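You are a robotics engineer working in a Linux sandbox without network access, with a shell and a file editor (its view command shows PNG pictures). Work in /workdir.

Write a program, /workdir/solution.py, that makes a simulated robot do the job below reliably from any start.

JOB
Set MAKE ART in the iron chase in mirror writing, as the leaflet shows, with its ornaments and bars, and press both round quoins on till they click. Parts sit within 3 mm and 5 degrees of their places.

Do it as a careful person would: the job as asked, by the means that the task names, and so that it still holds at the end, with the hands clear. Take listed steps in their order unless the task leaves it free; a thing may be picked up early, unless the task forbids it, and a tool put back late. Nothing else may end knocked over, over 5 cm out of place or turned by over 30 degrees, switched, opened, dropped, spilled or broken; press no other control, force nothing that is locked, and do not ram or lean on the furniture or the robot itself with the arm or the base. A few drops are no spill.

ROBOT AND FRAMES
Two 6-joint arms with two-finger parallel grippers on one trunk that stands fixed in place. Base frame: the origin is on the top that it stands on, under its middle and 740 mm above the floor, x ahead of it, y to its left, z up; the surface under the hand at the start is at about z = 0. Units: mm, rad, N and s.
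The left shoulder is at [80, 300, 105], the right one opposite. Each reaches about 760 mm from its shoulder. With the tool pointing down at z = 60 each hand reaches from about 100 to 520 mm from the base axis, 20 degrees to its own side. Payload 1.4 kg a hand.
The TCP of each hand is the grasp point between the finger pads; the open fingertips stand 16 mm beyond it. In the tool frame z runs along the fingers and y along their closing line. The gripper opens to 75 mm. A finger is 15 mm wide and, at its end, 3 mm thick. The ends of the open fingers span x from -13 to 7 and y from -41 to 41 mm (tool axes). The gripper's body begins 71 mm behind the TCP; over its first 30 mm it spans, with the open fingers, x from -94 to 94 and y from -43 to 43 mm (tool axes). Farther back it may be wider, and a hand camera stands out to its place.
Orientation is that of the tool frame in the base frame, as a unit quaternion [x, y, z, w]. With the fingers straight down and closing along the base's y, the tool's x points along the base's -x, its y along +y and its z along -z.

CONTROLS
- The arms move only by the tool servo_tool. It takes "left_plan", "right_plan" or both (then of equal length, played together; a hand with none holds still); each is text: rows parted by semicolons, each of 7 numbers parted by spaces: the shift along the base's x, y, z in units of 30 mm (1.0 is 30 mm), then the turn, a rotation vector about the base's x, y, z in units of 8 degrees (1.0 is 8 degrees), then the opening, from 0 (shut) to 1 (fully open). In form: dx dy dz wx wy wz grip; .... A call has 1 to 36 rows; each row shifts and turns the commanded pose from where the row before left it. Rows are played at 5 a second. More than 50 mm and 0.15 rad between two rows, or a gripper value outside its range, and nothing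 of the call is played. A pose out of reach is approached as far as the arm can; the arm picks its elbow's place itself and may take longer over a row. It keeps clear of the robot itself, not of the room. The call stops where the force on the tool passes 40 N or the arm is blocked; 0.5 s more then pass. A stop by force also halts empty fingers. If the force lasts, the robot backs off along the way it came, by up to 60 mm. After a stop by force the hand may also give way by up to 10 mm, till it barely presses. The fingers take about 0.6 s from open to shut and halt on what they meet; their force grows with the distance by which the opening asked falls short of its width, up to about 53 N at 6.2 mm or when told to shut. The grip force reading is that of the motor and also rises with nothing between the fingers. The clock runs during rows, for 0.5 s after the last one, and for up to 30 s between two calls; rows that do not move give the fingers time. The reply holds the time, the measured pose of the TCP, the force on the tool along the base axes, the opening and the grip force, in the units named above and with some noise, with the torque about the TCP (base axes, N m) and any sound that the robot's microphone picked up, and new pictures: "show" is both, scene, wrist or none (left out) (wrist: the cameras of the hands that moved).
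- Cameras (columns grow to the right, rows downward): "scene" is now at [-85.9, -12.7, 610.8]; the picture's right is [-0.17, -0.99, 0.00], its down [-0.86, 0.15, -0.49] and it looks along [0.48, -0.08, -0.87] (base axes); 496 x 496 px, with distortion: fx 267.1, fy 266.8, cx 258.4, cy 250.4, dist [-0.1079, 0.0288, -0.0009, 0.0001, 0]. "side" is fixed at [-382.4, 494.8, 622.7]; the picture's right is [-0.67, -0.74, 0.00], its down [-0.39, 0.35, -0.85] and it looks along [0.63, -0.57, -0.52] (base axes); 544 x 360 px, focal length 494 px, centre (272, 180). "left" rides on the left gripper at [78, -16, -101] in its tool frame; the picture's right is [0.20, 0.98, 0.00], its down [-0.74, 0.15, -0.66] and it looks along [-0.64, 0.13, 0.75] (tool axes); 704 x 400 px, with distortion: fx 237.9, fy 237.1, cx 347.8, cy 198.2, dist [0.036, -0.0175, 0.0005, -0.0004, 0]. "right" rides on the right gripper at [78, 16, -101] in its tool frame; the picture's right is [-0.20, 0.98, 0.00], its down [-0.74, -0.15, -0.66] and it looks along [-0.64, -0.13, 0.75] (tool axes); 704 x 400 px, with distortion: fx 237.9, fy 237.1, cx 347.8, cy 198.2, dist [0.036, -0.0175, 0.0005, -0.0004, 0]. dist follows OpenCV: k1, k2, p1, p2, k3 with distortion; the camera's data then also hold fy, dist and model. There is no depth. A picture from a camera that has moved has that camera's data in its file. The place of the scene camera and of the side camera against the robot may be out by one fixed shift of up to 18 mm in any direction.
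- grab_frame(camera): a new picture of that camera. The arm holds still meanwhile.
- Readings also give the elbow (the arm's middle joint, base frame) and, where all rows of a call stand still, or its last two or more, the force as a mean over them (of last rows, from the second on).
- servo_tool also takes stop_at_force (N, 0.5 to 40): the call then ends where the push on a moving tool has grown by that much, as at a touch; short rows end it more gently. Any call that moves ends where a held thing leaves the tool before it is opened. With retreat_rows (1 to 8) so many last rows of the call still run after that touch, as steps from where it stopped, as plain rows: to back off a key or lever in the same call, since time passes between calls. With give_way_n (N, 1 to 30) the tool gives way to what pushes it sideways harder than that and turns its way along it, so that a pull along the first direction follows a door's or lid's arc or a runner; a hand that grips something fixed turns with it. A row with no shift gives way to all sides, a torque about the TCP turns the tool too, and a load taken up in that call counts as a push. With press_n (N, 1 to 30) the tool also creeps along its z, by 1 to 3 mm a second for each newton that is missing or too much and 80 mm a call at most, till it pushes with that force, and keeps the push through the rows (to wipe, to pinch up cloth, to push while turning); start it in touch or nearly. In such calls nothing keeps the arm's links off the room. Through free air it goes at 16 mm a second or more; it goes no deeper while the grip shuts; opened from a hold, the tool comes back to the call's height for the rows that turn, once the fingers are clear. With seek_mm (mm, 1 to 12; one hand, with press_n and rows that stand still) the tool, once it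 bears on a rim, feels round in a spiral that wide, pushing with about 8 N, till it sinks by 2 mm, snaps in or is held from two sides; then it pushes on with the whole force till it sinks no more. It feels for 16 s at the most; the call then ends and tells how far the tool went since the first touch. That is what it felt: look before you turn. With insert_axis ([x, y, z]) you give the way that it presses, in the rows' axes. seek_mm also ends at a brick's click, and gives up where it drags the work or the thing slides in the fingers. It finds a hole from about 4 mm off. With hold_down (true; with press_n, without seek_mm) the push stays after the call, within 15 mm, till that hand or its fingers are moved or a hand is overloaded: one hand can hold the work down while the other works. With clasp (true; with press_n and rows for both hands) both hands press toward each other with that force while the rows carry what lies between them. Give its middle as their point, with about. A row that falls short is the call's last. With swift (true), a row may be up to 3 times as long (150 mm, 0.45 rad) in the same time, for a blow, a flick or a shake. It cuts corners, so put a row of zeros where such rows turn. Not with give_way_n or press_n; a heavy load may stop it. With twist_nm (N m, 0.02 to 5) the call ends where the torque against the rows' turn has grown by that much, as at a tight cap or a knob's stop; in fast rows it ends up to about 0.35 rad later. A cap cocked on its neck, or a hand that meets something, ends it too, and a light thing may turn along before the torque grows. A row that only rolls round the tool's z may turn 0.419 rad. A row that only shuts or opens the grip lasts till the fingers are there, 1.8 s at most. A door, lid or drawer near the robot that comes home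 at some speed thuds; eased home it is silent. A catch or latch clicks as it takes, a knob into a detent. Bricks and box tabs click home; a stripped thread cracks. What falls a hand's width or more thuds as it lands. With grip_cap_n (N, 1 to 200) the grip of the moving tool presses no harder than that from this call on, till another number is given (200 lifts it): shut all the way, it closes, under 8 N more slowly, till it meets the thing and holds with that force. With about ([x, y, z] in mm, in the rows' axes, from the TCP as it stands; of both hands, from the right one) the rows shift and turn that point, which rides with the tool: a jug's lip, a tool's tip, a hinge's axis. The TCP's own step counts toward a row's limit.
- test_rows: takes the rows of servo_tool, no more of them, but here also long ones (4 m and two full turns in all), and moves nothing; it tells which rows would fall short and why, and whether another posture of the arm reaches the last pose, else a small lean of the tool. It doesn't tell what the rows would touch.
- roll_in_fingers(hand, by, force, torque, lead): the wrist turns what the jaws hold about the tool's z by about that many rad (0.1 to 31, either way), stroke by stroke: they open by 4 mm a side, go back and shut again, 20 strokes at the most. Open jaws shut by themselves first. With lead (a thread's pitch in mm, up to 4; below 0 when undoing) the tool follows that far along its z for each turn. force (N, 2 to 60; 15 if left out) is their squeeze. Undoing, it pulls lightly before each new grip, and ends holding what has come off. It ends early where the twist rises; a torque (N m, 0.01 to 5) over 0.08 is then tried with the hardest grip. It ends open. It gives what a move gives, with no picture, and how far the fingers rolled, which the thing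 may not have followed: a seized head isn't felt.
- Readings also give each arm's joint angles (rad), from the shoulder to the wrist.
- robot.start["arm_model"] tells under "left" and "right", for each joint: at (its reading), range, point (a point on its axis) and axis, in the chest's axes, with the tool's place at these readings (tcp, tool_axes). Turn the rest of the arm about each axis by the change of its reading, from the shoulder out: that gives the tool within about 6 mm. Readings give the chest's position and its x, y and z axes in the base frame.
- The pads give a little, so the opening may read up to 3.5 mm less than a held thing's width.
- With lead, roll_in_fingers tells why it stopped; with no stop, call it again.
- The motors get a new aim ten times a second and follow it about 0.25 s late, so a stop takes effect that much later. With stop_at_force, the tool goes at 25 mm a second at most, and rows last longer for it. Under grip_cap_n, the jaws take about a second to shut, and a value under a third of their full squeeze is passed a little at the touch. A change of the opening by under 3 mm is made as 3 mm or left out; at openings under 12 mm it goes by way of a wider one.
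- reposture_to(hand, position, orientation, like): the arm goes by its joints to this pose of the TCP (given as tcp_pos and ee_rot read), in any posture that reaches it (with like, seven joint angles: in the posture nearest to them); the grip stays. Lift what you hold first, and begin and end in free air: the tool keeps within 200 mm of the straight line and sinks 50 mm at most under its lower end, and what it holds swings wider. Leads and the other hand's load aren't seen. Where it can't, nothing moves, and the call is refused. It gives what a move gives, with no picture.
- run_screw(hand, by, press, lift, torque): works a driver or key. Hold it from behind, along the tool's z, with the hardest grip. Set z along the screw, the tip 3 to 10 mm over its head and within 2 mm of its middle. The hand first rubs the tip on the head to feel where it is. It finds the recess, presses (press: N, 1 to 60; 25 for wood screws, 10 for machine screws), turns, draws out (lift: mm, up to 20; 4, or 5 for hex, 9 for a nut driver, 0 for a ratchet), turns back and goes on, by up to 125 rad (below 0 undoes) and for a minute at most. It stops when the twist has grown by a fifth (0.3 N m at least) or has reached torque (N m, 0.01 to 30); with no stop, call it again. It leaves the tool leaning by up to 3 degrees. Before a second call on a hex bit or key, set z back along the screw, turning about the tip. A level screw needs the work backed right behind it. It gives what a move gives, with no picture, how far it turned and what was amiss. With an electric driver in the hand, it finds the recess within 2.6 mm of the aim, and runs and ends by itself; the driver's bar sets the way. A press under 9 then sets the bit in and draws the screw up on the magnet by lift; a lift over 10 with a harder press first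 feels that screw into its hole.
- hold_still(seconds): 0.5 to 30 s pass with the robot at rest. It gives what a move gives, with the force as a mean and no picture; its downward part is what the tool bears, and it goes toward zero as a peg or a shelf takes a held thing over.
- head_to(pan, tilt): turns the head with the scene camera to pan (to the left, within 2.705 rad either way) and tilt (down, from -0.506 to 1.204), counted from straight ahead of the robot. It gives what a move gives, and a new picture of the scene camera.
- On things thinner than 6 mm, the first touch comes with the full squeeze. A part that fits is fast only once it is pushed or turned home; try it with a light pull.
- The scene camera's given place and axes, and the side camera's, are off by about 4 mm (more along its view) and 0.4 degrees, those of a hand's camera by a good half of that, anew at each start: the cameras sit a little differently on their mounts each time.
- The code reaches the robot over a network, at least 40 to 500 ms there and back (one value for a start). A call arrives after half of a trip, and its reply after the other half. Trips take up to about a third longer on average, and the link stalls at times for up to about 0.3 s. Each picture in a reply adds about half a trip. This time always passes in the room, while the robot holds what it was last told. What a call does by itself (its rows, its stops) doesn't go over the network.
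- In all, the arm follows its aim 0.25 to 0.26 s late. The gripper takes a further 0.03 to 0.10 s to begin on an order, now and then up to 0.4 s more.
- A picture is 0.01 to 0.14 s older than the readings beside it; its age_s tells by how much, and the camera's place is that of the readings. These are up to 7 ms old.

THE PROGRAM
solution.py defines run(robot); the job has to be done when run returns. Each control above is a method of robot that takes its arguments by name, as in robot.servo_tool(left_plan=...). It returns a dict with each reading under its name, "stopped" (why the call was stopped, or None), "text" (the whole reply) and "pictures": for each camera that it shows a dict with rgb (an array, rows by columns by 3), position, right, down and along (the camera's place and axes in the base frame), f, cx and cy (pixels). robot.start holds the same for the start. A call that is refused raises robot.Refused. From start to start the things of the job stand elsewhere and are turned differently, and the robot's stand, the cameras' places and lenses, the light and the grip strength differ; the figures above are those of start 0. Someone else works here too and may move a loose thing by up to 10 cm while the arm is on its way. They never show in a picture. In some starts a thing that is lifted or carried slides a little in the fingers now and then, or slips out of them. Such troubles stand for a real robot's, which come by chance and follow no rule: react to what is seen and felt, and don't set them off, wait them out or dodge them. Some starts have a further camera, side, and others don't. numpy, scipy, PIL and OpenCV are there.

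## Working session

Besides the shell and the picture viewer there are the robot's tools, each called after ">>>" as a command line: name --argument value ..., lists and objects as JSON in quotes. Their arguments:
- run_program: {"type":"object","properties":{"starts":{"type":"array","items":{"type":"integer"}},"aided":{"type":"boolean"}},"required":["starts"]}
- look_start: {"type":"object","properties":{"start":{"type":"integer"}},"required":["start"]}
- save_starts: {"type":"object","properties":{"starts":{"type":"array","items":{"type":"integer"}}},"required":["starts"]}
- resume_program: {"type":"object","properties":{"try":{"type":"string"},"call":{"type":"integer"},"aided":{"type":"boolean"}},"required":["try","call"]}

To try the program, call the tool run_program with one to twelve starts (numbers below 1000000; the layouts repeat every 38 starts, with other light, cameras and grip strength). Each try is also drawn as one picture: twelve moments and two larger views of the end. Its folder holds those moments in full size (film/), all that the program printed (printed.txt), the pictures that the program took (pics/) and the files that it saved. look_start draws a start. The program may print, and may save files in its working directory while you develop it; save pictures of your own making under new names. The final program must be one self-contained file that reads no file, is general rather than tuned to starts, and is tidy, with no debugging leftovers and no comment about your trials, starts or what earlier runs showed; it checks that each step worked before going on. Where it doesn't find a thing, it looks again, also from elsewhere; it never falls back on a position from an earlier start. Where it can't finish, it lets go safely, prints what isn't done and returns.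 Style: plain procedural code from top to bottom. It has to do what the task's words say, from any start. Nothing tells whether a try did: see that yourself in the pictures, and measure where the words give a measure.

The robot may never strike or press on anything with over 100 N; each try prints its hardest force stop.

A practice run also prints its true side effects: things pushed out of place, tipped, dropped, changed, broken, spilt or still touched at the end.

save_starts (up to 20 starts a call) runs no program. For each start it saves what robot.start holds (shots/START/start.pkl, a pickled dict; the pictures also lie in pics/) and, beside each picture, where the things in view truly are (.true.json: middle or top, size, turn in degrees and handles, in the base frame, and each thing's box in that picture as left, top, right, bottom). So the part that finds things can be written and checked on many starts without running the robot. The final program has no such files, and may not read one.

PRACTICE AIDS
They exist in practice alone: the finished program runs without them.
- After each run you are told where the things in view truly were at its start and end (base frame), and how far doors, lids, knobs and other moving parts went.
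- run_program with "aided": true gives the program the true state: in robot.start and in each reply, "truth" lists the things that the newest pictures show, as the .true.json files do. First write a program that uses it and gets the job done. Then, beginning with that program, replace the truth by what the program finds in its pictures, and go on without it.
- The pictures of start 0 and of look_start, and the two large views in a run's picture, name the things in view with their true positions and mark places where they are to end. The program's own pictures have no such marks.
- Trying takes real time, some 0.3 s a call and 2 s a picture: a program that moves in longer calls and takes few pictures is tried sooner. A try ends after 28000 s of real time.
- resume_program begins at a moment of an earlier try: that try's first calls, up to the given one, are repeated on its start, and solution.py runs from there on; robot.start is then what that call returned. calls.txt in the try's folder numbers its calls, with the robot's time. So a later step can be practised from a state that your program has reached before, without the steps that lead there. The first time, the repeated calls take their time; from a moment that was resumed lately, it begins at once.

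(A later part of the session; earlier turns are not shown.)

```bash
cd /workdir && sed -n 561,1060p solution.py
```

```text
def tool_pose(job, arm):
    return fk(arm.hand, true_joints(job, arm))


def lose(job, part, pose, why='lost sight of the %s'):
    """Forgets a part that may not be where it was thought to be, and notes where to look for it."""
    job.parts = [other for other in job.parts if other is not part]
    job.lost_at = pose[:3, 3] * (1, 1, 0)
    for arm in job.arms.values():
        if arm.load is part:
            arm.load = None
    raise Setback(why % part.kind)


def rows_for(hand, a, b):
    step = twist_between(fk(hand, a), fk(hand, b))
    return int(max(np.linalg.norm(step[:3]) / 38, np.linalg.norm(step[3:]) / .125)) + 1


def rows_through(arm, commands):
    """The plan that takes the arm's command through these joint angles, one row for each."""
    poses = [fk(arm.hand, q) for q in [arm.aim, *commands]]
    rows = [np.r_[(b[:3, 3] - a[:3, 3]) / 30, np.degrees(turn_of(b[:3, :3] @ a[:3, :3].T)) / 8, arm.asked / 75]
            for a, b in zip(poses, poses[1:])]
    return {arm.hand + '_plan': '; '.join(' '.join('%.5f' % value for value in row) for row in rows)}


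def playable(job, arm, commands):
    """How many of these joint commands the robot would play before the arm came too near to its own body."""
    places = np.array([fk(arm.hand, q)[:3, 3] for q in commands])
    if np.abs(np.subtract(commands, arm.aim)).max() == 0 or distances(places, robot_boxes()).min() > 170:
        return len(commands)
    short = re.search(r'fall short: row (\d+)', job.robot.test_rows(**rows_through(arm, commands))['text'])
    return int(short[1]) - 1 if short else len(commands)


def send(job, arm, commands, still=2, **options):
    """Plays one row for each of the joint commands, then rows that stand still, and takes the readings."""
    stops = [arm.aim] + [np.clip(q, JOINT_LOW, JOINT_HIGH) for q in commands]
    commands = [q for a, b in zip(stops, stops[1:]) for q in np.linspace(a, b, rows_for(arm.hand, a, b) + 1)[1:]]
    commands += [stops[-1]] * still
    while commands:
        batch, commands = commands[:36], commands[36:]
        count = playable(job, arm, batch)
        barred, batch = count < len(batch), batch[:count] or [arm.aim]
        reply = job.robot.servo_tool(**rows_through(arm, batch), **options)
        q = read_joints(arm.hand, reply)
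        arm.play = np.clip(arm.play - q + arm.q, -BACKLASH, BACKLASH)
        arm.q, arm.opening, arm.parked = q, reply[arm.hand + '_opening'], False
        arm.aim = q if reply['stopped'] else batch[-1]
        job.clicked |= re.search('heard:.*(snap|click)', reply['text']) is not None
        reply['stopped'] = reply['stopped'] or barred or 'out of reach' in reply['text']
        if reply['stopped']:
            break
    if arm.load is not None and arm.asked == 0:
        if reply['stopped'] and still > 1:
            send(job, arm, [], still=1)
        if arm.opening < arm.load.width - 7:
            lose(job, arm.load, tool_pose(job, arm), 'the %s slipped out of the fingers')
    return reply


def friction(arm, q):
    return FRICTION + PER_REACH * np.linalg.norm(fk(arm.hand, q)[:2, 3] - BASE[arm.hand][:2])


def follow(job, arm, path, ease_off=True):
    """Takes the arm through true joint angles, with commands that make up for friction and backlash.
    ease_off first takes back what the command lies beyond something that the hand has met."""
    here, play, lead, commands = true_joints(job, arm), arm.play, arm.aim - arm.q, []
    if ease_off:
        lead = np.clip(lead, *1.5 * friction(arm, here))
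    for q in path:
        step, (back, forth) = q - here, friction(arm, q)
        moving = np.abs(step) > (.0008, .001, .0015, .0015, .002, .003)
        needed = np.where(step > 0, np.maximum(forth, lead - step / 2), np.minimum(back, lead - step / 2))
        lead, play = np.where(moving, needed, lead), np.where(moving, -np.sign(step) * BACKLASH, play)
        if not commands:
            commands.append(here - job.belief[arm.slots] - play + lead)
        here = np.where(moving, q, here)
        commands.append(here - job.belief[arm.slots] - play + lead)
    return send(job, arm, commands)


def runs_free(arm):
    """Notes that the hand touches nothing, so that the command can't lie much beyond the friction."""
    lead, band = arm.aim - arm.q, friction(arm, arm.q)
    arm.aim = arm.q + np.clip(.8 * lead + .2 * np.clip(lead, *band), *2.5 * band)


def slacken(job, arm):
    """Puts the command of each joint in the middle of its friction, where the joint holds best."""
    send(job, arm, [arm.q + friction(arm, arm.q).mean(0)])


def straight(hand, start, goal, step):
    """Joint angles along the straight line between two poses of the tool, so many mm apart."""
    way, turn = goal[:3, 3] - start[:3, 3], turn_of(goal[:3, :3] @ start[:3, :3].T)
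    count = int(max(np.linalg.norm(way) / step, np.linalg.norm(turn) / .06)) + 1
    return list(ik(hand, np.array([frame(rot(turn * share) @ start[:3, :3], start[:3, 3] + way * share)
                                   for share in np.linspace(0, 1, count + 1)[1:]])))


def glide(job, arm, goal, step=8., ease_off=True):
    return follow(job, arm, straight(arm.hand, tool_pose(job, arm), goal, step), ease_off)


def fine_joints(hand, q, goal, slack=0.):
    """Joint angles that give the fingertips their place and turn in goal while base and elbow stay as in q, and
    the shoulder too if that leaves the height within slack. The hand tilts a little, but as friction holds those
    joints fast, the move ends more exactly than one of all joints."""
    for which in (WRIST, WRIST + SHOULDER):
        found = q.copy()
        for _ in range(4):
            pose, origins, axes = chain(hand, found)
            tip = apply(pose, TIP)
            off = np.r_[turn_of(goal[:3, :3] @ pose[:3, :3].T)[2], apply(goal, TIP) - tip]
            slopes = np.c_[axes[:, 2], np.cross(axes, tip - origins)][which, :len(which)]
            found[which] += np.clip(np.linalg.solve(slopes.T, off[:len(which)]), -.2, .2)
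        if abs(off[3]) < slack:
            break
    return found


def above(arm, goal, up):
    """The pose so far over the goal from which a fine move gets there without a tilt."""
    return fk(arm.hand, fine_joints(arm.hand, ik(arm.hand, goal), raised(goal, up)))


def creep(job, arm, goal, which=SHOULDER + WRIST, slack=0., ease_off=True):
    """Makes a fine move, or only the share that some joints have in it."""
    here = true_joints(job, arm)
    there = np.where(np.isin(range(6), which), fine_joints(arm.hand, here, goal, slack), here)
    rows = int(np.linalg.norm((fk(arm.hand, there) - fk(arm.hand, here))[:3, 3]) / 4) + 1
    return follow(job, arm, np.linspace(here, there, rows + 1)[1:], ease_off)


def miss(job, arm, goal):
    """How far the fingertips are from a pose, sideways and upward. A turn counts as it shows 50 mm away."""
    pose = tool_pose(job, arm)
    off, turn = apply(pose, TIP) - apply(goal, TIP), turn_of(pose[:3, :3] @ goal[:3, :3].T)
    return max(np.linalg.norm(off[:2]), 50 * abs(turn[2])), off[2]


def settle(job, arm, goal, within, slack=2.5):
    """Moves the tool to a pose and corrects it by the readings. Tells whether it got there or met something."""
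    for attempt in range(6):
        aside, over = miss(job, arm, goal)
        fine = fine_joints(arm.hand, true_joints(job, arm), goal, slack)
        near = np.linalg.norm(twist_between(goal, fk(arm.hand, fine))[3:]) < .03 + .008 * attempt
        if near and aside < within + .3 * attempt and abs(over) < slack + .2 * attempt:
            return True
        if attempt == 5 or attempt > 0 and over > slack + (6.5 if attempt == 1 else 2.5):
            return aside < within + 3 and abs(over) < slack + 2.5
        if near:
            reply = creep(job, arm, goal, slack=slack, ease_off=attempt == 0)
        else:
            reply = glide(job, arm, goal, ease_off=attempt == 0)
        if reply['stopped']:
            return False


def lead_for(hand, q, point, force):
    """How far the commands must lie beyond the joints for a point of the tool to push with a force."""
    pose, origins, axes = chain(hand, q)
    return np.cross(axes, apply(pose, point) - origins) @ force / STIFFNESS


def bear(job, arm, point, force):
    """Pushes with a point of the tool with a force, given along the base's axes, and eases off again."""
    lead = lead_for(arm.hand, true_joints(job, arm), point, force)
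    ramp = list(np.linspace(0, 1, int(np.linalg.norm(force) / 3) + 4)[1:])
    rest = arm.q + np.clip(arm.aim - arm.q, *friction(arm, arm.q))
    if send(job, arm, [rest + share * lead for share in ramp + [1] * 4 + ramp[::-2]] + [arm.q])['stopped']:
        send(job, arm, np.linspace(arm.aim, arm.q, 5)[1:])


def set_opening(job, arm, opening):
    arm.asked = float(np.clip(opening, 0, 75))
    return send(job, arm, [], still=4)


def balls_of(arm):
    balls = hand_balls(arm.hand, max(arm.opening, arm.asked))
    return balls if arm.load is None else np.vstack([balls, part_balls(arm.load.kind, arm.load.in_hand)])


def swing(hand, start, goal, balls):
    """Poses from start to goal, even in the joints and in the height of the hand's lowest point."""
    q0, q1 = ik(hand, start), ik(hand, goal)
    coarse = [fk(hand, q) for q in np.linspace(q0, q1, 7)]
    need = max(max(np.linalg.norm(d[:3]) / 30, np.linalg.norm(d[3:]) / .115)
               for d in map(twist_between, coarse, coarse[1:]))
    count = int(6 * need) + 1
    heights = np.linspace(lowest(start, balls), lowest(goal, balls), count + 1)
    poses = [fk(hand, q) for q in np.linspace(q0, q1, count + 1)]
    return [raised(T, height - lowest(T, balls)) for T, height in zip(poses, heights)][1:]


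def drawn_in(hand, pose, balls, radius, height):
    """The pose pulled toward the arm's foot, with the hand's lowest point at a height."""
    wrist = apply(pose, (-44, 0, -166.3)) - BASE[hand]
    inward = wrist[:2] * min(0, radius / np.linalg.norm(wrist[:2]) - 1)
    return shift(*inward, height - lowest(pose, balls)) @ pose


def folded(arm, yaw, height=35., lean=.2):
    return tool(BASE[arm.hand] + rot([0, 0, yaw]) @ (185, 0, height), yaw, lean)


def find_route(job, arm, goal, beyond=()):
    """Joint angles that take the hand over the things on the table and round the tall ones, or None.
    The robot must allow them, and the joint angles beyond as well."""
    start, balls = tool_pose(job, arm), balls_of(arm)
    berths = [(boxes, min(wanted, clearance([start, goal], balls, boxes) - 1))
              for boxes, wanted in [(obstacles(job, arm), 8), (job.tins, 8)] + [([b], 28) for b in job.furniture]]
    routes = [[]] + [[drawn_in(arm.hand, T, balls, radius, height) for T in ends]
                     for height in (45, 80, 130) for radius in (600, 380, 320, 260, 200)
                     for ends in ([start], [goal], [start, goal])]
    routes += [[folded(arm, ik(arm.hand, T)[0], *high) for T in (start, goal)] for high in ((120, .5), (260, 1.1))]
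    best, found = -.7, None
    for route in routes:
        stops = [start] + route + [goal]
        poses = [T for a, b in zip(stops, stops[1:]) for T in swing(arm.hand, a, b, balls)]
        if not reachable(job, arm, poses, .01).all():
            continue
        spare = min((clearance(poses, balls, boxes) - berth) / max(berth, 8) for boxes, berth in berths)
        if spare > best:
            joints = list(ik(arm.hand, np.array(poses)))
            some = joints[::-1 - len(joints) // 28][::-1]
            count = playable(job, arm, np.array(some + list(beyond)) - job.belief[arm.slots])
            if count == len(some) + len(beyond):
                best, found = spare, joints
            if best >= 0 or len(some) - 1 <= count < len(some) + len(beyond):
                break
    return found


def travel(job, arm, goal):
    """Takes the hand to a pose by a clear route. Tells whether it got there."""
    joints = find_route(job, arm, goal)
    if joints is None:
        return False
    joints = [true_joints(job, arm)] + joints
    eased = [np.mean(joints[:2], 0)] + joints[1:-1] + [np.mean(joints[-2:], 0), joints[-1]]
    arrived = not follow(job, arm, eased)['stopped'] and np.abs(miss(job, arm, goal)).max() < 15
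    if arrived:
        runs_free(arm)
    return arrived


def rise(job, arm, height=40.):
    """Lifts the hand straight up till its lowest point is at that height, at first by a fine move."""
    for short in (2, 6):
        here, pose = true_joints(job, arm), tool_pose(job, arm)
        lift = height - lowest(pose, balls_of(arm))
        if lift > short:
            far = lift > 18 and reachable(job, arm, [raised(pose, lift)], .01)[0]
            first = fine_joints(arm.hand, here, raised(pose, 15 if far else lift))
            rest = straight(arm.hand, fk(arm.hand, first), raised(pose, lift), 10) if far else []
            if follow(job, arm, list(np.linspace(here, first, 4)[1:]) + rest)['stopped']:
                outward = rot([0, 0, here[0]]) @ (4 * short, 0, 0)
                glide(job, arm, shift(*outward) @ raised(pose, lift))


def park(job, arm):
    """Folds an arm away to its own side."""
    if arm.parked:
        return
    rise(job, arm)
    side, balls = np.sign(BASE[arm.hand][1]), balls_of(arm)
    for need in (45, 20):
        for yaw in side * np.array([.6, .9, .3, 1.2, 1.5, 0]):
            goal = folded(arm, yaw)
            if clearance([goal], balls, obstacles(job)) > need and travel(job, arm, goal):
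                arm.parked, arm.rest = True, yaw
                return
    raise GiveUp('the %s arm finds no way to its resting place' % arm.hand)


def use(job, hand):
    """The arm to work with, once the other one is out of the way."""
    park(job, job.arms[HANDS[1 - HANDS.index(hand)]])
    job.hand = hand
    return job.arms[hand]


# ---------------------------------------------------------------- looking, and learning the arms' errors from it
# job.belief holds the offsets of both arms' joints, the error of the scene camera's pose, and x, y and turn of
# the chase; job.doubt is its covariance. Each look at the chase improves both.

SCENE, CHASE = slice(12, 18), slice(18, 21)
FIRST_DOUBT = np.r_[[.04, .015, .015, .04, .04, .04] * 2, [8, 8, 8, .006, .006, .006], [15, 15, .08]]
SLOP = spread_of(.6, .6, .6, .004, .004, .003)


def camera_pose(view, belief):
    if view.arm is None:
        return frame(rot(belief[SCENE][3:]) @ view.told[:3, :3], view.told[:3, 3] + belief[SCENE][:3])
    return fk(view.arm.hand, view.joints + belief[view.arm.slots]) @ view.arm.mount


def look(job, arm):
    reply = send(job, arm, [], still=1, show='wrist')
    view = view_of(reply['pictures'][arm.hand])
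    view.arm, view.joints = arm, arm.q + arm.play
    view.pose = camera_pose(view, job.belief)
    mask_gripper(view, arm.mount, arm.opening + (0 if arm.load is None else 2))
    return view


def scene_view(job, reply):
    view = view_of(reply['pictures']['scene'])
    view.arm, view.told = None, view.pose
    view.pose = camera_pose(view, job.belief)
    return view


def find_mount(job, arm):
    """Measures where the hand's camera sits, from the fingers in its picture."""
    for opening in (75, 55, 65):
        set_opening(job, arm, opening)
        view = view_of(job.robot.grab_frame(camera=arm.hand)['pictures'][arm.hand])
        edges = finger_edges(arm.opening)
        fit = fit_edges(view, inv(arm.mount), spread_of(2.5, 2, 2.5, .002, .002, .002), lambda pose: edges)
        if fit.share > .7:
            arm.mount = inv(fit.pose)
            return
    raise GiveUp('the %s camera does not show its fingers' % arm.hand)


def belief_slopes(job, view, pose_for):
    """How the pose of a thing, as this camera sees it, changes with the belief."""
    seen = inv(camera_pose(view, job.belief)) @ pose_for(job.belief)
    steps = np.diag(FIRST_DOUBT * 1e-3)
    return np.stack([twist_between(seen, inv(camera_pose(view, job.belief + s)) @ pose_for(job.belief + s)) / s.sum()
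                     for s in steps], 1)


def covers_for(job, view, pose, without=None):
    """The parts that may hide a thing at that pose, as boxes in its frame."""
    covers = []
    for part in job.parts:
        if part is not without and (not part.held or view.arm is not None and part is view.arm.load):
            at = view.pose @ inv(view.arm.mount) @ part.in_hand if part.held else pose_of(job, part)
            if np.linalg.norm(at[:2, 3] - pose[:2, 3]) < 200:
                into, low, high = part_box(part.kind, inv(pose) @ at)
                covers.append((into, low - (.3, .3, 0), high + (.3, .3, 1.5)))
    return covers


def see_chase(job, view):
    """Measures the chase in a picture and learns from it. Tells whether it was there."""
    slopes = belief_slopes(job, view, lambda belief: flat(*belief[CHASE]))
    doubt = slopes @ job.doubt @ slopes.T + SLOP
    guess = flat(*job.belief[CHASE])
    fit = fit_thing(view, 'chase', guess, doubt, covers_for(job, view, job.chase))
    if fit.share < (.55 if view.arm is None else .7) or fit.count < 35:
        return False
    gain = job.doubt @ slopes.T @ np.linalg.inv(doubt)
    job.belief = job.belief + gain @ fit.twist
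    job.doubt = job.doubt - gain @ (doubt - fit.doubt) @ gain.T
    seen = inv(view.pose) @ fit.pose
    view.pose = camera_pose(view, job.belief)
    job.chase = view.pose @ seen
    return True


def chase_may_have_moved(job, by):
    job.doubt[CHASE, CHASE] += spread_of(by, by, by / 120)


def keep_chase(job, view):
    """Measures the chase in a picture that has to show it."""
    if not see_chase(job, view):
        chase_may_have_moved(job, 6.)
        if not see_chase(job, view):
            job.chase_lost = True
            raise Setback('lost sight of the chase')


def reads_right(view, kind, pose):
    """Whether a block's face shows its own glyph the right way up, and no other glyph or turn fits it better."""
    if kind not in GLYPHS:
        return True
    half = SIZE[kind][0] / 2 - 1
    grid = np.stack(np.meshgrid(np.arange(-half, half + .1), np.arange(-20., 21), 22., indexing='ij'), -1)[:, :, 0]
    relief, seen = colour_at(view, apply(pose, grid), 'relief', 'seen')
    shown = seen > .99
    if shown.mean() < .55:
        return True
    likeness = {}
    for other in GLYPHS:
        for quarters in range(4):
            glyph = sample(SOFT_GLYPHS[other], ((grid @ rot([0, 0, quarters * np.pi / 2]))[..., :2] + 30) * 5)
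            likeness[other, quarters] = -np.corrcoef(glyph[shown], relief[shown])[0, 1] if glyph[shown].any() else 0
    return likeness[kind, 0] > max(.55, max(likeness.values()) - .02)


def in_chase(job, point):
    return (np.abs(apply(inv(job.chase), point)[:2]) < INNER).all()


def level_at(job, arm, point):
    """How high the chase's floor or the table lies at a point, as this arm reckons. Its reckoning of the table is
    known from the blocks that it has picked."""
    if in_chase(job, point):
        return job.chase[2, 3] + FLOOR
    known = np.array(arm.levels).reshape(-1, 3)
    weights = 1 / (1.5 + (np.linalg.norm(known[:, :2] - point[:2], axis=1) / 80) ** 2)
    return weights @ known[:, 2] / (weights.sum() + .1)


def see_loose(job, view, part, within):
    """Measures a part that lies loose. Tells whether it was there."""
    guess = levelled(part.pose, level_at(job, view.arm, part.pose[:3, 3]))
    slopes = belief_slopes(job, view, lambda belief: guess)
    covers, fit = covers_for(job, view, guess, part) + chase_boxes(inv(guess) @ job.chase), None
    for upward in (3.5,) if part.kind in GLYPHS else (1.5, 5.):
        if fit is None or fit.share < .8:
            doubt = slopes @ job.doubt @ slopes.T + spread_of(within, within, upward, .006, .006, within / 30)
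            other = fit_thing(view, part.kind, guess, doubt, covers)
            fit = other if fit is None or other.share > fit.share + .1 else fit
    if fit.share < .55 or fit.count < 20 or not reads_right(view, part.kind, fit.pose):
        return False
    part.pose = fit.pose
    return True


def see_seated(job, view, part, within):
    """Measures a part that lies in the chase, which was measured in the same picture. Tells whether it was there,
    or gives None if too little of it could show."""
    guess = job.chase @ part.seat
    covers = covers_for(job, view, guess, part) + chase_boxes(inv(part.seat))[:4]
    upward = 1.5 if part.kind == 'quoin' else .25
    doubt = spread_of(within, within, upward, .003, .003, 1.2 * within / max(SIZE[part.kind]))
    fit = fit_thing(view, part.kind, guess, doubt, covers)
    if fit.share < .5 or fit.count < 15:
        return None if fit.expected < 30 else False
    if not reads_right(view, part.kind, fit.pose):
        return False
    part.seat = levelled(inv(job.chase) @ fit.pose, FLOOR)
    return True


def see_held(job, view, part):
    """Measures how a part sits between the fingers."""
    hand = view.pose @ inv(view.arm.mount)
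    to_part = np.kron(np.eye(2), part.in_hand[:3, :3].T)
    for doubt in (spread_of(1.5, .4, 1.5, .01, .03, .01), spread_of(5, .4, 5, .01, .15, .01)):
        fit = fit_thing(view, part.kind, hand @ part.in_hand, to_part @ doubt @ to_part.T, held=True)
        if fit.share > .55 and fit.count >= 15:
            part.in_hand = inv(hand) @ fit.pose
            return True
    return False


def look_pose(job, arm, point, height=130., turn=0., ahead=.36):
    """A pose from which the hand's camera sees a point well, or None. turn is counted from straight outward;
    ahead is the angle from the way of the fingers at which the camera has the point."""
    outward = np.arctan2(*(point[:2] - BASE[arm.hand][:2])[::-1])
    options = sorted((2.5 * abs(angle - ahead) + 2 * abs(lean) + abs(other) + abs(up) / 60, angle, lean, other, up)
                     for angle in (ahead, .18, .55) for lean in (0, .2, .4, .6, -.25, -.5) for up in (0, 50, -35, 100)
                     for other in (0, -.5, .5, -1, 1, -1.5, 1.5))
    poses = []
    for _, angle, lean, other, up in options:
        pose = tool((0, 0, max(height + up, 60)), 0, lean)
        eye = apply(pose, MOUNT[arm.hand][1])
        poses.append(flat(*point[:2], outward + turn + other) @ shift(-eye[0] - eye[2] * np.tan(lean + angle), 0, 0) @ pose)
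    balls, boxes = hand_balls(arm.hand, 75), obstacles(job, arm, point) + job.tins
    for pose, fits in zip(poses, reachable(job, arm, poses, .06)):
        if fits and clearance([pose], balls, boxes) > 15 and clearance([pose], balls, job.furniture) > 26:
            return pose
    return None


def look_at(job, arm, point, **how):
    """Takes the hand to where it sees a point, and looks. Gives None if it can't get there."""
    rise(job, arm)
    pose = look_pose(job, arm, point, **how)
    return look(job, arm) if pose is not None and travel(job, arm, pose) else None


# ---------------------------------------------------------------- finding the chase, the leaflet and the parts

GROUND = np.stack(np.meshgrid(np.arange(-200., 801, 10), np.arange(-850., 851, 10), 0., indexing='ij'), -1)[:, :, 0]
LEAFLET = frame(rot([np.radians(58), 0, 0]))   # the sheet's plane, from the middle of its lower edge
TOUCH = np.ones((3, 3), np.uint8)


def sort_colours(view):
    """Sorts a picture's pixels by their colour against the table's, the bluest of its large bright areas."""
    logs = np.log(cv2.GaussianBlur(view.rgb, (0, 0), .8) + 10)
    some = logs[::4, ::4][view.free[::4, ::4] > 0]
    some = some[some[:, 1] > np.percentile(some[:, 1], 90) - .6]
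    order = np.argsort(some[:, 2] - some[:, 0])
    logs -= np.median(some[order[int(.82 * len(order)):int(.96 * len(order))]], 0)
    light, warm, red = logs[..., 0], logs[..., 0] - logs[..., 2], logs[..., 0] - logs[..., 1]
    colours = {'table': (abs(warm) < .11) & (abs(red) < .1) & (light > -.8),
               'iron': (abs(warm - .23) < .12) & (abs(red - .13) < .07) & (light > -.8) & (light < .1),
```

```bash
cd /workdir && sed -n 1061,1520p solution.py
```

```text
               'paper': (abs(warm - .25) < .17) & ((red > .11) | (view.rgb[..., 0] > 240)) & (light > .05),
               'block': (warm > .5) & (red > .35 * warm) & (red < .51 * warm),
               'long bar': (warm > .65) & (red > .52 * warm) & (red < .68 * warm),
               'side bar': warm < -.35,
               'quoin': (warm > .8) & (red > .15 * warm) & (red < .34 * warm),
               'diamond': (warm > .7) & (red > .68 * warm),
               'tree': red < .3 * warm - .2,
               'relief': np.exp(light - np.maximum(0, red - .35)),
               'seen': np.ones_like(light)}
    view.colours = {name: (mask * view.free).astype(np.float32) for name, mask in colours.items()}


def colour_at(view, points, *names):
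    """How much of these colours the view shows at points of the base frame, given as rows and columns."""
    if not hasattr(view, 'colours'):
        sort_colours(view)
    uv = pixels(view, apply(inv(view.pose), points))
    return [sample(view.colours[name], uv) for name in names]


def search_flat(score, low, high):
    """The x, y and turn within a range that score best. score takes a stack of poses."""
    random = np.random.default_rng(1)
    tries, spread = random.uniform(low, high, (12000, 3)), np.array([20, 20, .12])
    for _ in range(8):
        poses = np.tile(np.eye(4), (len(tries), 1, 1))
        poses[:, :3, :3], poses[:, :2, 3] = Rotation.from_euler('z', tries[:, 2:]).as_matrix(), tries[:, :2]
        scores = np.concatenate([score(some) for some in np.array_split(poses, len(poses) // 1000)])
        best = tries[np.argsort(-scores)[:25]]
        tries, spread = np.vstack([best, np.repeat(best, 40, 0) + random.normal(size=(1000, 3)) * spread]), .65 * spread
    return best[0], scores.max()


def shown_share(views, poses, points, name):
    """For each pose, the share of its points that the views show in a colour."""
    placed = np.einsum('pij,nj->pni', poses[:, :3, :3], points) + poses[:, None, :3, 3]
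    return np.mean([colour_at(view, placed, name)[0].mean(1) for view in views], 0)


def find_chase(job, views):
    """Finds the chase in the scene camera's pictures, up to a half turn. Tells whether it did."""
    rim = outline(corners(OUTER[0] - 7, OUTER[1] - 7, WALL_TOP), 20)[:, :3]
    around = outline(corners(OUTER[0] + 14, OUTER[1] + 14, 4), 22)[:, :3]
    middle = outline(corners(45, 35, FLOOR), 40)[:, :3]
    place, score = search_flat(
        lambda poses: shown_share(views, poses, rim, 'iron') + shown_share(views, poses, around, 'table')
        - shown_share(views, poses, np.vstack([rim, middle]), 'table'), (50, -500, 0), (600, 500, np.pi))
    place[2] = job.belief[CHASE][2] + wrap(place[2] - job.belief[CHASE][2], np.pi)
    job.belief[CHASE], job.chase = place, flat(*place)
    job.doubt[CHASE], job.doubt[:, CHASE] = 0, 0
    job.doubt[CHASE, CHASE] = np.diag(FIRST_DOUBT[CHASE] ** 2)
    return score > .9 and any([see_chase(job, view) for view in views])


def pin_signs(view, chase):
    """How much more the view shows pins where this pose of the chase has them than where a half turn has."""
    signs = []
    for pose in (chase, chase @ flat(0, 0, np.pi)):
        for (x, y), along in zip(PINS, ((0, 1, 0), (1, 0, 0))):
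            points = np.array([[(x, y, z) + step * np.array(along) for z in (6, 9, 12, 15, 17)]
                               for step in np.arange(-14, 15, 2)])
            shade, seen = colour_at(view, apply(pose, points), 'relief', 'seen')
            shade = np.log(shade + .05)
            bump = np.abs(shade[4:-4] - (shade[:-8] + shade[8:]) / 2).mean(1)
            signs.append(bump[1:-1].max() if seen.min() > .99 else np.nan)
    return np.nansum(np.subtract(signs[:2], signs[2:]))


def find_leaflet(job, views):
    """Finds the leaflet, and notes it, the wall behind it and the strip with the tins as things in the way."""
    def sheet(x, y, step):
        return apply(LEAFLET, outline(corners(x, y, 0), step)[:, :3] + (0, 156, 0))

    edge, within, around = sheet(205, 151, 30), sheet(120, 70, 40), sheet(218, 164, 30)
    before = line((-200, -14, 0), (200, -14, 0), 25)[:, :3]
    place, score = search_flat(
        lambda poses: shown_share(views, poses, np.vstack([edge, within]), 'paper')
        - shown_share(views, poses, around, 'paper') - shown_share(views, poses, edge, 'table')
        + .4 * shown_share(views, poses, before, 'table'),
        (200, -600, -2.7), (800, 600, -.45))
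    if score < .55:
        return False
    pose = flat(*place)
    job.furniture = [box(pose @ LEAFLET, (-218, -10, -200), (218, 320, 6)), box(pose, (-2000, 205, 0), (2000, 900, 900))]
    job.tins = [box(pose, (-2000, 50, 0), (2000, 185, 58))]
    return True


def block_templates():
    """Each block's face at each turn, on a grid of 1.5 mm: kinds and turns, the face, and its bare wood."""
    grid = np.stack(np.meshgrid(*[np.arange(-19, 20) * 1.5] * 2, indexing='ij'), -1)
    names, faces, woods = [], [], []
    for kind, glyph in SOFT_GLYPHS.items():
        for yaw in np.arange(48) * np.pi / 24:
            local = grid @ rot([0, 0, yaw])[:2, :2]
            names.append((kind, yaw))
            faces.append((np.abs(local) < np.array(SIZE[kind][:2]) / 2 - .3).all(-1).ravel())
            woods.append(1 - sample(glyph, (local + 30) * 5).ravel())
    return names, np.array(faces, np.float32), np.array(woods, np.float32)


TEMPLATES = block_templates()


def read_block(view, near):
    """The kind, pose and merit of the block that fits best about a point of its underside."""
    names, faces, woods = TEMPLATES
    grid = np.stack(np.meshgrid(*[np.arange(-33, 34) * 1.5] * 2, 22., indexing='ij'), -1)[:, :, 0] + near
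    relief, table, seen, red, green = [
        np.lib.stride_tricks.sliding_window_view(image, (39, 39)).reshape(29 * 29, -1)
        for image in colour_at(view, grid, 'relief', 'table', 'seen', 'diamond', 'tree')]
    weights = faces / faces.sum(1, keepdims=True)
    pattern = woods - (weights * woods).sum(1, keepdims=True)
    pattern /= np.sqrt((weights * pattern ** 2).sum(1, keepdims=True))
    spread = np.sqrt(np.maximum(relief ** 2 @ weights.T - (relief @ weights.T) ** 2, .01))
    merit = relief @ (weights * pattern).T / spread - (table + 3 * (1 - seen)) @ weights.T
    for kind, colour in (('diamond', red), ('tree', green)):
        wanted = np.array([name[0] == kind for name in names])
        shown = np.minimum(colour @ weights.T / .08, 1)
        merit -= .3 * np.abs(shown - wanted)
    at, which = np.unravel_index(merit.argmax(), merit.shape)
    x, y = near[:2] + 1.5 * (np.array(divmod(at, 29)) - 14)
    return names[which][0], flat(x, y, names[which][1], near[2]), merit.max()


def sightings(view, level=0.):
    """The kind, rough pose and merit of each part that a hand's camera shows well, lying at that level."""
    grid = np.stack(np.meshgrid(*[np.arange(-110, 111) * 3.] * 2, 0., indexing='ij'), -1)[:, :, 0]
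    steep = np.linalg.norm(grid, axis=2) < 1.6 * (view.pose[2, 3] - level)
    grid += (*view.pose[:2, 3], level)
    wood = cv2.GaussianBlur(colour_at(view, grid + (0, 0, 16), 'block')[0], (0, 0), 4)
    peaks = (wood > .15) & (wood == cv2.dilate(wood, np.ones((9, 9)))) & steep & (cv2.blur(wood, (41, 41)) < .45)
    found = [read_block(view, near) for near in grid[peaks]]
    for kind in ('long bar', 'side bar', 'quoin'):
        mask = (colour_at(view, grid + (0, 0, .65 * SIZE[kind][2]), kind)[0] > .5).astype(np.uint8)
        count, labels = cv2.connectedComponents(cv2.morphologyEx(mask, cv2.MORPH_CLOSE, TOUCH))
        for points in (grid[labels == k] for k in range(1, count) if steep[labels == k].mean() > .5):
            _, sizes, axes = np.linalg.svd(points[:, :2] - points[:, :2].mean(0), full_matrices=False)
            length, width = np.resize(sizes, 2) * np.sqrt(12 / len(points))
            if abs(length - SIZE[kind][0]) < 17 and 8 < width < 36:
                found.append((kind, flat(*points[:, :2].mean(0), np.arctan2(*axes[0, ::-1]), level), .8))
    return sorted((sighting for sighting in found if sighting[2] > .67), key=lambda sighting: -sighting[2])


def new_part(kind, pose):
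    """seat is its pose in the chase once it lies there, and place the number of its place in the form."""
    return Record(kind=kind, pose=pose, seat=None, place=None, held=False, relayed=False, done=False, merit=0.,
                  pushes=[])


def loose_parts(job, kind=None):
    return [part for part in job.parts if part.seat is None and not part.held and kind in (None, part.kind)]


def note_ground(job, view):
    job.bare |= colour_at(view, GROUND, 'table')[0] > .9


def table_top(job):
    """Which points of the ground lie on the table."""
    bare = cv2.morphologyEx(job.bare.astype(np.uint8), cv2.MORPH_OPEN, np.ones((5, 5), np.uint8))
    return cv2.fillConvexPoly(np.zeros_like(bare), cv2.convexHull(cv2.findNonZero(bare)), 1) > 0


def note_parts(job, view, without=None):
    """Adds the loose parts that a hand's camera shows to those that are known."""
    note_ground(job, view)
    for kind, pose, merit in sightings(view):
        known = job.parts
        twins = [part for part in known
                 if not part.held and np.linalg.norm(pose_of(job, part)[:2, 3] - pose[:2, 3]) < 22]
        if hidden(view.pose[:3, 3], pose[None, :3, 3], job.furniture)[0] or any(
                part is without or part.seat is not None or part.merit >= merit and part.kind != kind for part in twins):
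            continue
        job.parts = [other for other in known if not any(other is twin for twin in twins)]
        guesses = [new_part(kind, pose @ flat(0, 0, turn)) for turn in ((0, np.pi) if kind in GLYPHS else (0,))]
        seen = next((guess for guess in guesses if see_loose(job, view, guess, 4.)), None)
        if seen is None:
            job.parts = known
            continue
        part = next((twin for twin in twins if twin.kind == kind), seen)
        turn = min(turns_of(kind), key=lambda turn: abs(yaw_of(inv(part.pose) @ seen.pose @ turn)))
        part.pose, part.merit = seen.pose @ turn, max(merit, part.merit)
        job.parts.append(part)


def scene_views(job, pans):
    return [scene_view(job, job.robot.head_to(pan=float(pan), tilt=1.1)) for pan in pans]


def survey(job, found):
    """Takes pictures with the scene camera, in more and more directions, till found(job, views) holds."""
    pan = job.robot.start['head pan, tilt'][0]
    for pans in ((pan,), (pan + .35, pan - .35), (.7, 0, -.7)):
        views = scene_views(job, pans)
        if found(job, views):
            return views
    raise GiveUp('the scene camera does not show the chase or the leaflet')


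def find_chase_again(job):
    for arm in job.arms.values():
        park(job, arm)
    survey(job, find_chase)
    job.chase_lost = False


def calibrate(job, hand):
    """Looks at the chase from several sides, which shows the offsets of the arm's joints. Gives the good views."""
    sights = []
    for x, y, height, turn in ((0, 0, 150, 0), (0, 0, 90, 1.1), (0, 0, 90, -1.1), (-60, 0, 70, 0), (0, 60, 120, .5),
                               (0, -60, 70, -.5), (40, 0, 130, 0), (-40, 40, 160, -.8), (-40, -40, 160, .8)):
        view = look_at(job, use(job, hand), job.chase[:3, 3] + (x, y, 0), height=height, turn=turn)
        if view is not None and see_chase(job, view):
            sights.append((view, job.chase))
        elif view is not None:
            find_chase_again(job)
        if len(sights) == 5:
            break
    return sights


def lacking(job):
    """The kinds of which fewer parts are known than the form needs."""
    kinds = [place[0] for place in PLACES]
    return [kind for kind in SIZE if sum(part.kind == kind for part in job.parts) < kinds.count(kind)]


def search_table(job, turn):
    """Looks for the parts that are lacking: first where the scene camera shows colour, then where it shows nothing.
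    turn is the side from which the hands look."""
    for arm in job.arms.values():
        park(job, arm)
    job.bare[:] = False
    interest = np.ones(job.bare.shape, np.float32)
    for view in scene_views(job, (.7, -.7, 0)):
        note_ground(job, view)
        coloured = sum(colour_at(view, GROUND + (0, 0, 12), 'block', 'long bar', 'side bar', 'quoin'))
        behind = hidden(view.pose[:3, 3], GROUND.reshape(-1, 3), job.furniture).reshape(coloured.shape)
        interest = np.maximum(interest, 300 * coloured * ~behind * (cv2.blur(coloured, (11, 11)) < .4))
    nearness = {hand: np.linalg.norm(GROUND[..., :2] - BASE[hand][:2], axis=2) for hand in HANDS}
    interest *= table_top(job) & (np.minimum(*nearness.values()) < 680) & (GROUND[..., 0] > -50)
    for _ in range(40):
        interest[job.bare & (interest <= 1) | (distances(GROUND + (0, 0, 8), obstacles(job)) < 16)] = 0
        dense = cv2.GaussianBlur(interest, (0, 0), 3.5)
        if not lacking(job) or dense.max() < .12:
            return
        cell = np.unravel_index(np.argmax(dense * (1 + 3 * (nearness[job.hand] < 420))), dense.shape)
        point = GROUND[cell]
        for hand in sorted(HANDS, key=lambda hand: nearness[hand][cell] - 60 * (hand == job.hand)):
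            if look_pose(job, job.arms[hand], point, turn=turn) is not None:
                view = look_at(job, use(job, hand), point, turn=turn)
                if view is not None:
                    note_parts(job, view)
                    break
        interest[np.linalg.norm(GROUND - point, axis=2) < 50] = 0


# ---------------------------------------------------------------- choosing grips

HOVER = 34.   # how far over a grip or a place the hand stops to look
TIP_HEIGHT = {'long bar': 3.5, 'side bar': 3.5, 'quoin': 8.}   # of the fingertips over a part's underside; blocks: 7
SHUT = finger_points(0)


def grips_for(kind):
    """Ways to hold a part. pose is the tool's pose in the part's frame."""
    grips, count = [], 16 if kind == 'quoin' else 4 if kind in GLYPHS else 2
    for yaw in np.arange(count) * 2 * np.pi / count:
        length, width = SIZE[kind][:2] if abs(np.cos(yaw)) > .5 else SIZE[kind][1::-1]
        for lean in np.radians((0, 8, 16, 24, 32, 40, -10, -20, -30, -38)):
            places = (0, -22, 22, -34, 34, -46, 46) if length > 50 else (0,)
            if kind in GLYPHS and abs(lean) > .5:
                places = (0, np.sign(lean) * (8 - length / 2), np.sign(lean) * (4 - length / 2))
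            for along in places:
                pose = flat(0, 0, yaw) @ tool((along, 0, 0), 0, lean) @ shift(1.5, 0, -8)
                pose = raised(pose, TIP_HEIGHT.get(kind, 7.) - apply(pose, SHUT)[:, 2].min())
                cost = (lean / .3) ** 2 * (1 if lean > 0 else 2) + (3.5 * along / length) ** 2
                grips.append(Record(pose=pose, width=width, cost=cost))
    return grips


def turns_of(kind):
    """The turns about the upright that leave a part as it was."""
    count = 16 if kind == 'quoin' else 2 if kind in HALF_TURN_ALIKE else 1
    return [flat(0, 0, 2 * np.pi * k / count) for k in range(count)]


def strain(job, arm, poses):
    """A cost for working at each pose: nothing with room in all joints and far from earlier trouble, and
    infinite out of reach."""
    poses, offsets = np.array(poses), job.belief[arm.slots]
    joints, hovering = ik(arm.hand, poses), raised(poses, HOVER)
    room = np.minimum(joint_room(joints - offsets), joint_room(ik(arm.hand, hovering) - offsets))
    hovering[:, :2, 3] += 16 * np.c_[np.cos(joints[:, 0]), np.sin(joints[:, 0])]
    leeway, foot = np.minimum(room, joint_room(ik(arm.hand, hovering) - offsets)), foot_room(arm.hand, poses)
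    cost = 3 * np.maximum(0, 1 - leeway / .3) ** 2 + 10 * np.maximum(0, 1 - foot / 18) ** 2
    for q in arm.troubles:
        apart = ((joints - q) ** 2).sum(1)
        cost += 6 * np.exp(-apart / .06) + 6 * np.exp(-apart / .0002)
    return np.where((room > .05) & (foot > -20), cost, np.inf)


def can_work_at(job, arm, goal, force=3., stir=6.):
    """Whether the hand has a route to a pose, and the robot lets it stir there and bear down with a force."""
    q = ik(arm.hand, goal)
    around = [ik(arm.hand, shift(*(stir * np.array(way))) @ goal)
              for way in ((1, 0, -.8), (0, 1, -.8), (-1, 0, -.8), (0, -1, -.8))]
    pressing = q + lead_for(arm.hand, q, (0, 0, 0), (0, 0, -force))
    if find_route(job, arm, raised(goal, HOVER), [q, *around, pressing]) is None:
        arm.troubles.append(q)
        return False
    return True


def room_on_way_down(pose, balls, boxes):
    return clearance([raised(pose, up) for up in (0, 6, 14, HOVER)], balls, boxes)


def opening_for(job, arm, part, grip, pose):
    """The widest useful opening with which the hand gets down to a part at that pose, or None."""
    goal = pose @ grip.pose
    boxes = obstacles(job, arm, goal[:3, 3], part)
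    for extra, need in ((20, 6), (14, 4), (9, 2), (6, 1)):
        balls = hand_balls(arm.hand, grip.width + extra)
        if lowest(goal, balls[balls[:, 3] > 0]) > 6 and room_on_way_down(goal, balls, boxes) > need:
            return grip.width + extra
    return None


def drop_for(job, arm, part, in_hand, width, seat):
    """Where to set a part down, short of its seat, so that it and the fingers have room. Gives seat and room."""
    goal = job.chase @ seat @ inv(in_hand)
    boxes, hand = obstacles(job, arm, goal[:3, 3], part), hand_balls(arm.hand, width + 3)
    if part.kind == 'quoin':
        return seat, room_on_way_down(goal, hand, boxes)
    balls = np.vstack([hand, part_balls(part.kind, in_hand)])
    boxes = [b for b in boxes if clearance([goal], balls, [b]) < 25]
    gaps = [(9.5, 11, 12.5) if axis == LENGTHWISE.get(part.kind) else (4, 5.5, 7, 8.5, 10, 12, 15) for axis in (0, 1)]
    offsets = np.array([(-x, -y, 0) for x in gaps[0] for y in gaps[1]])
    points = apply(goal, balls[:, :3]) + (offsets @ job.chase[:3, :3].T)[:, None]
    rooms = np.minimum(*[(distances(points + (0, 0, up), boxes) - balls[:, 3]).min(1) for up in (0, 9)])
    best = np.argmax(np.minimum(rooms, 4.5) + offsets.sum(1) / 10)
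    return shift(*offsets[best]) @ seat, rooms[best]


def ways_to_pick(job, part):
    """The grips with which the arms can take a part from where it lies, cheapest first."""
    ways, grips, pose = [], grips_for(part.kind), pose_of(job, part)
    for arm in job.arms.values():
        for number, cost in enumerate(strain(job, arm, [pose @ grip.pose for grip in grips])):
            grip = grips[number]
            opening = opening_for(job, arm, part, grip, pose) if cost < np.inf else None
            if opening:
                ways.append(Record(arm=arm, grip=grip, number=number, opening=opening, seat=None, spot=None,
                                   cost=cost + grip.cost + (20 - opening + grip.width) ** 2 / 60
                                   + .3 * (arm.hand != job.hand)))
    return sorted(ways, key=lambda way: way.cost)


def ways_to_set(job, part, seat):
    """The grips with which the arms can set a part in its seat, cheapest first."""
    ways, grips, rooms = [], grips_for(part.kind), {}
    for arm in job.arms.values():
        for turn in turns_of(part.kind):
            for number, cost in enumerate(strain(job, arm, [job.chase @ seat @ turn @ grip.pose for grip in grips])):
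                grip = grips[number]
                key = arm.hand, np.rint(100 * turn @ grip.pose).astype(int).tobytes()
                if cost < np.inf and key not in rooms:
                    rooms[key] = drop_for(job, arm, part, inv(grip.pose), grip.width, seat @ turn)[1]
                if cost < np.inf and rooms[key] > 1:
                    ways.append(Record(arm=arm, grip=grip, number=number, seat=seat @ turn,
                                       cost=cost + max(0, 3 - rooms[key])))
    return sorted(ways, key=lambda way: way.cost + way.grip.cost)


def free_spots(job, part):
    """Poses on the table with room round them for a part."""
    clear = cv2.erode(table_top(job).astype(np.uint8), np.ones((15, 15), np.uint8)) > 0
    points = GROUND[::3, ::3][(clear & job.bare)[::3, ::3]]
    points = points[(points[:, 0] > 100) & (points[:, 0] < 500) & (np.abs(points[:, 1]) < 480)]
    spots = np.array([flat(x, y, yaw) for x, y, _ in points for yaw in np.arange(12) * np.pi / 6]).reshape(-1, 4, 4)
    along = np.array([(k * (SIZE[part.kind][0] - 14) / 4, 0, 5, 1) for k in range(-2, 3)])
    points = np.einsum('pij,nj->pni', spots, along)[..., :3]
    return spots[distances(points, obstacles(job, without=part) + job.tins).min(1) > 48]


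def plan_relay(job, part, picks, sets):
    """The cheapest way to lay a part on the table so that a second grip takes it to its seat, or None."""
    spots = free_spots(job, part)
    if not (len(spots) and picks and sets):
        return None
    picks, sets = picks[:16], sets[:16 * len(turns_of(part.kind)):len(turns_of(part.kind))]
    first = np.array([way.cost + strain(job, way.arm, spots @ way.grip.pose) for way in picks])
    second = np.array([way.cost + way.grip.cost + strain(job, way.arm, spots @ way.grip.pose) for way in sets])
    carried = sum(np.linalg.norm(spots[:, :2, 3] - T[:2, 3], axis=1) for T in (pose_of(job, part), job.chase))
    costs = first.min(0) + second.min(0) + carried / 500
    for k in np.argsort(costs)[:min(200, np.isfinite(costs).sum())]:
        ways = picks[first[:, k].argmin()], sets[second[:, k].argmin()]
        if all(opening_for(job, way.arm, part, way.grip, spots[k]) == way.grip.width + 20 for way in ways):
            return Record(**dict(vars(ways[0]), spot=spots[k], cost=costs[k] + 2.5))
    return None


def plan_for(job, part, seat):
    """The cheapest way to get a part to its seat, with one grip or by way of the table, or None."""
    picks, sets = ways_to_pick(job, part), ways_to_set(job, part, seat)
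    taking = {(way.arm.hand, way.number): way for way in picks}
    plans = [Record(**dict(vars(pick), seat=way.seat, cost=pick.cost + way.cost))
             for way in sets for pick in [taking.get((way.arm.hand, way.number))] if pick]
    if not plans or min(plan.cost for plan in plans) > 3.5 and not part.relayed:
        plans.append(plan_relay(job, part, picks, sets))
    return min(filter(None, plans), key=lambda plan: plan.cost, default=None)


def pushing_poses(part, axis):
    """Costs and poses of the shut fingers against a part, for a push along the chase's x (0) or y (1)."""
    way, size = np.eye(3)[axis], np.array(SIZE[part.kind], float)
    own = int(abs(part.seat[axis, 1]) > .7)
    inward = np.sign(part.seat[axis, own]) * np.eye(3)[own]
    top, broad, options = FLOOR + size[2], size[1 - own], []
    for yaw, cost in ((90, 0), (-90, 0), (180, .5), (120, 1), (-120, 1), (150, 1.5), (-150, 1.5), (65, 2), (-65, 2)):
        for lean in (0, .15, .3, .45, -.2):
            for side in (0, .15, -.15, .3, -.3):
                pose = tool((0, 0, 0), axis * np.pi / 2 + np.radians(yaw), lean, side)
                pose = raised(pose, top - 11 - apply(pose, SHUT)[:, 2].min())
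                points = apply(pose, SHUT)
                front = (points @ way)[points[:, 2] < top + .5].max()
                tip = points[points[:, 2] < top - 8]
                if front - (tip @ way).max() > 3.5:
                    continue
                touch = tip.mean(0) * (1 - way) * (1, 1, 0) + front * way
                for along in (0, 17, -17, 27, -27) if broad > 50 else (0, 3, -3, 6, -6):
                    face = apply(part.seat, np.eye(3)[1 - own] * along - inward * size[own] / 2) * (1, 1, 0)
                    options.append((cost + (lean / .25) ** 2 + (side / .15) ** 2 + 5 * abs(along) / broad,
                                    shift(*(face - touch)) @ pose))
    return options


def plan_push(job, part, axis, gap):
    """An arm, a pose of its fingers against a part, and how far behind that they can come down; or None."""
    way, options, ranked = np.eye(3)[axis], pushing_poses(part, axis), []
    for arm in job.arms.values():
        costs = sum(strain(job, arm, [job.chase @ shift(*(way * by)) @ pose for _, pose in options])
                    for by in (-5, gap + 6))
        around = hand_balls(arm.hand, 0), obstacles(job, arm, pose_of(job, part)[:3, 3], part)
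        ranked += [(cost + more / 2 + 1.5 * (arm.hand != job.hand), arm, pose, around)
                   for (cost, pose), more in zip(options, costs) if more < np.inf]
    for back, need in ((5, 2.5), (3.5, 1.2), (2.5, .3)):
        for _, arm, pose, around in sorted(ranked, key=lambda option: option[0]):
            if clearance([job.chase @ shift(*(way * gap)) @ pose], *around) > .4 * need and \
                    room_on_way_down(job.chase @ shift(*(way * -back)) @ pose, *around) > need:
                return arm, pose, back
    return None


# ---------------------------------------------------------------- picking, placing and pushing

def seat_of(number):
    return flat(*PLACES[number][1:], FLOOR)
```

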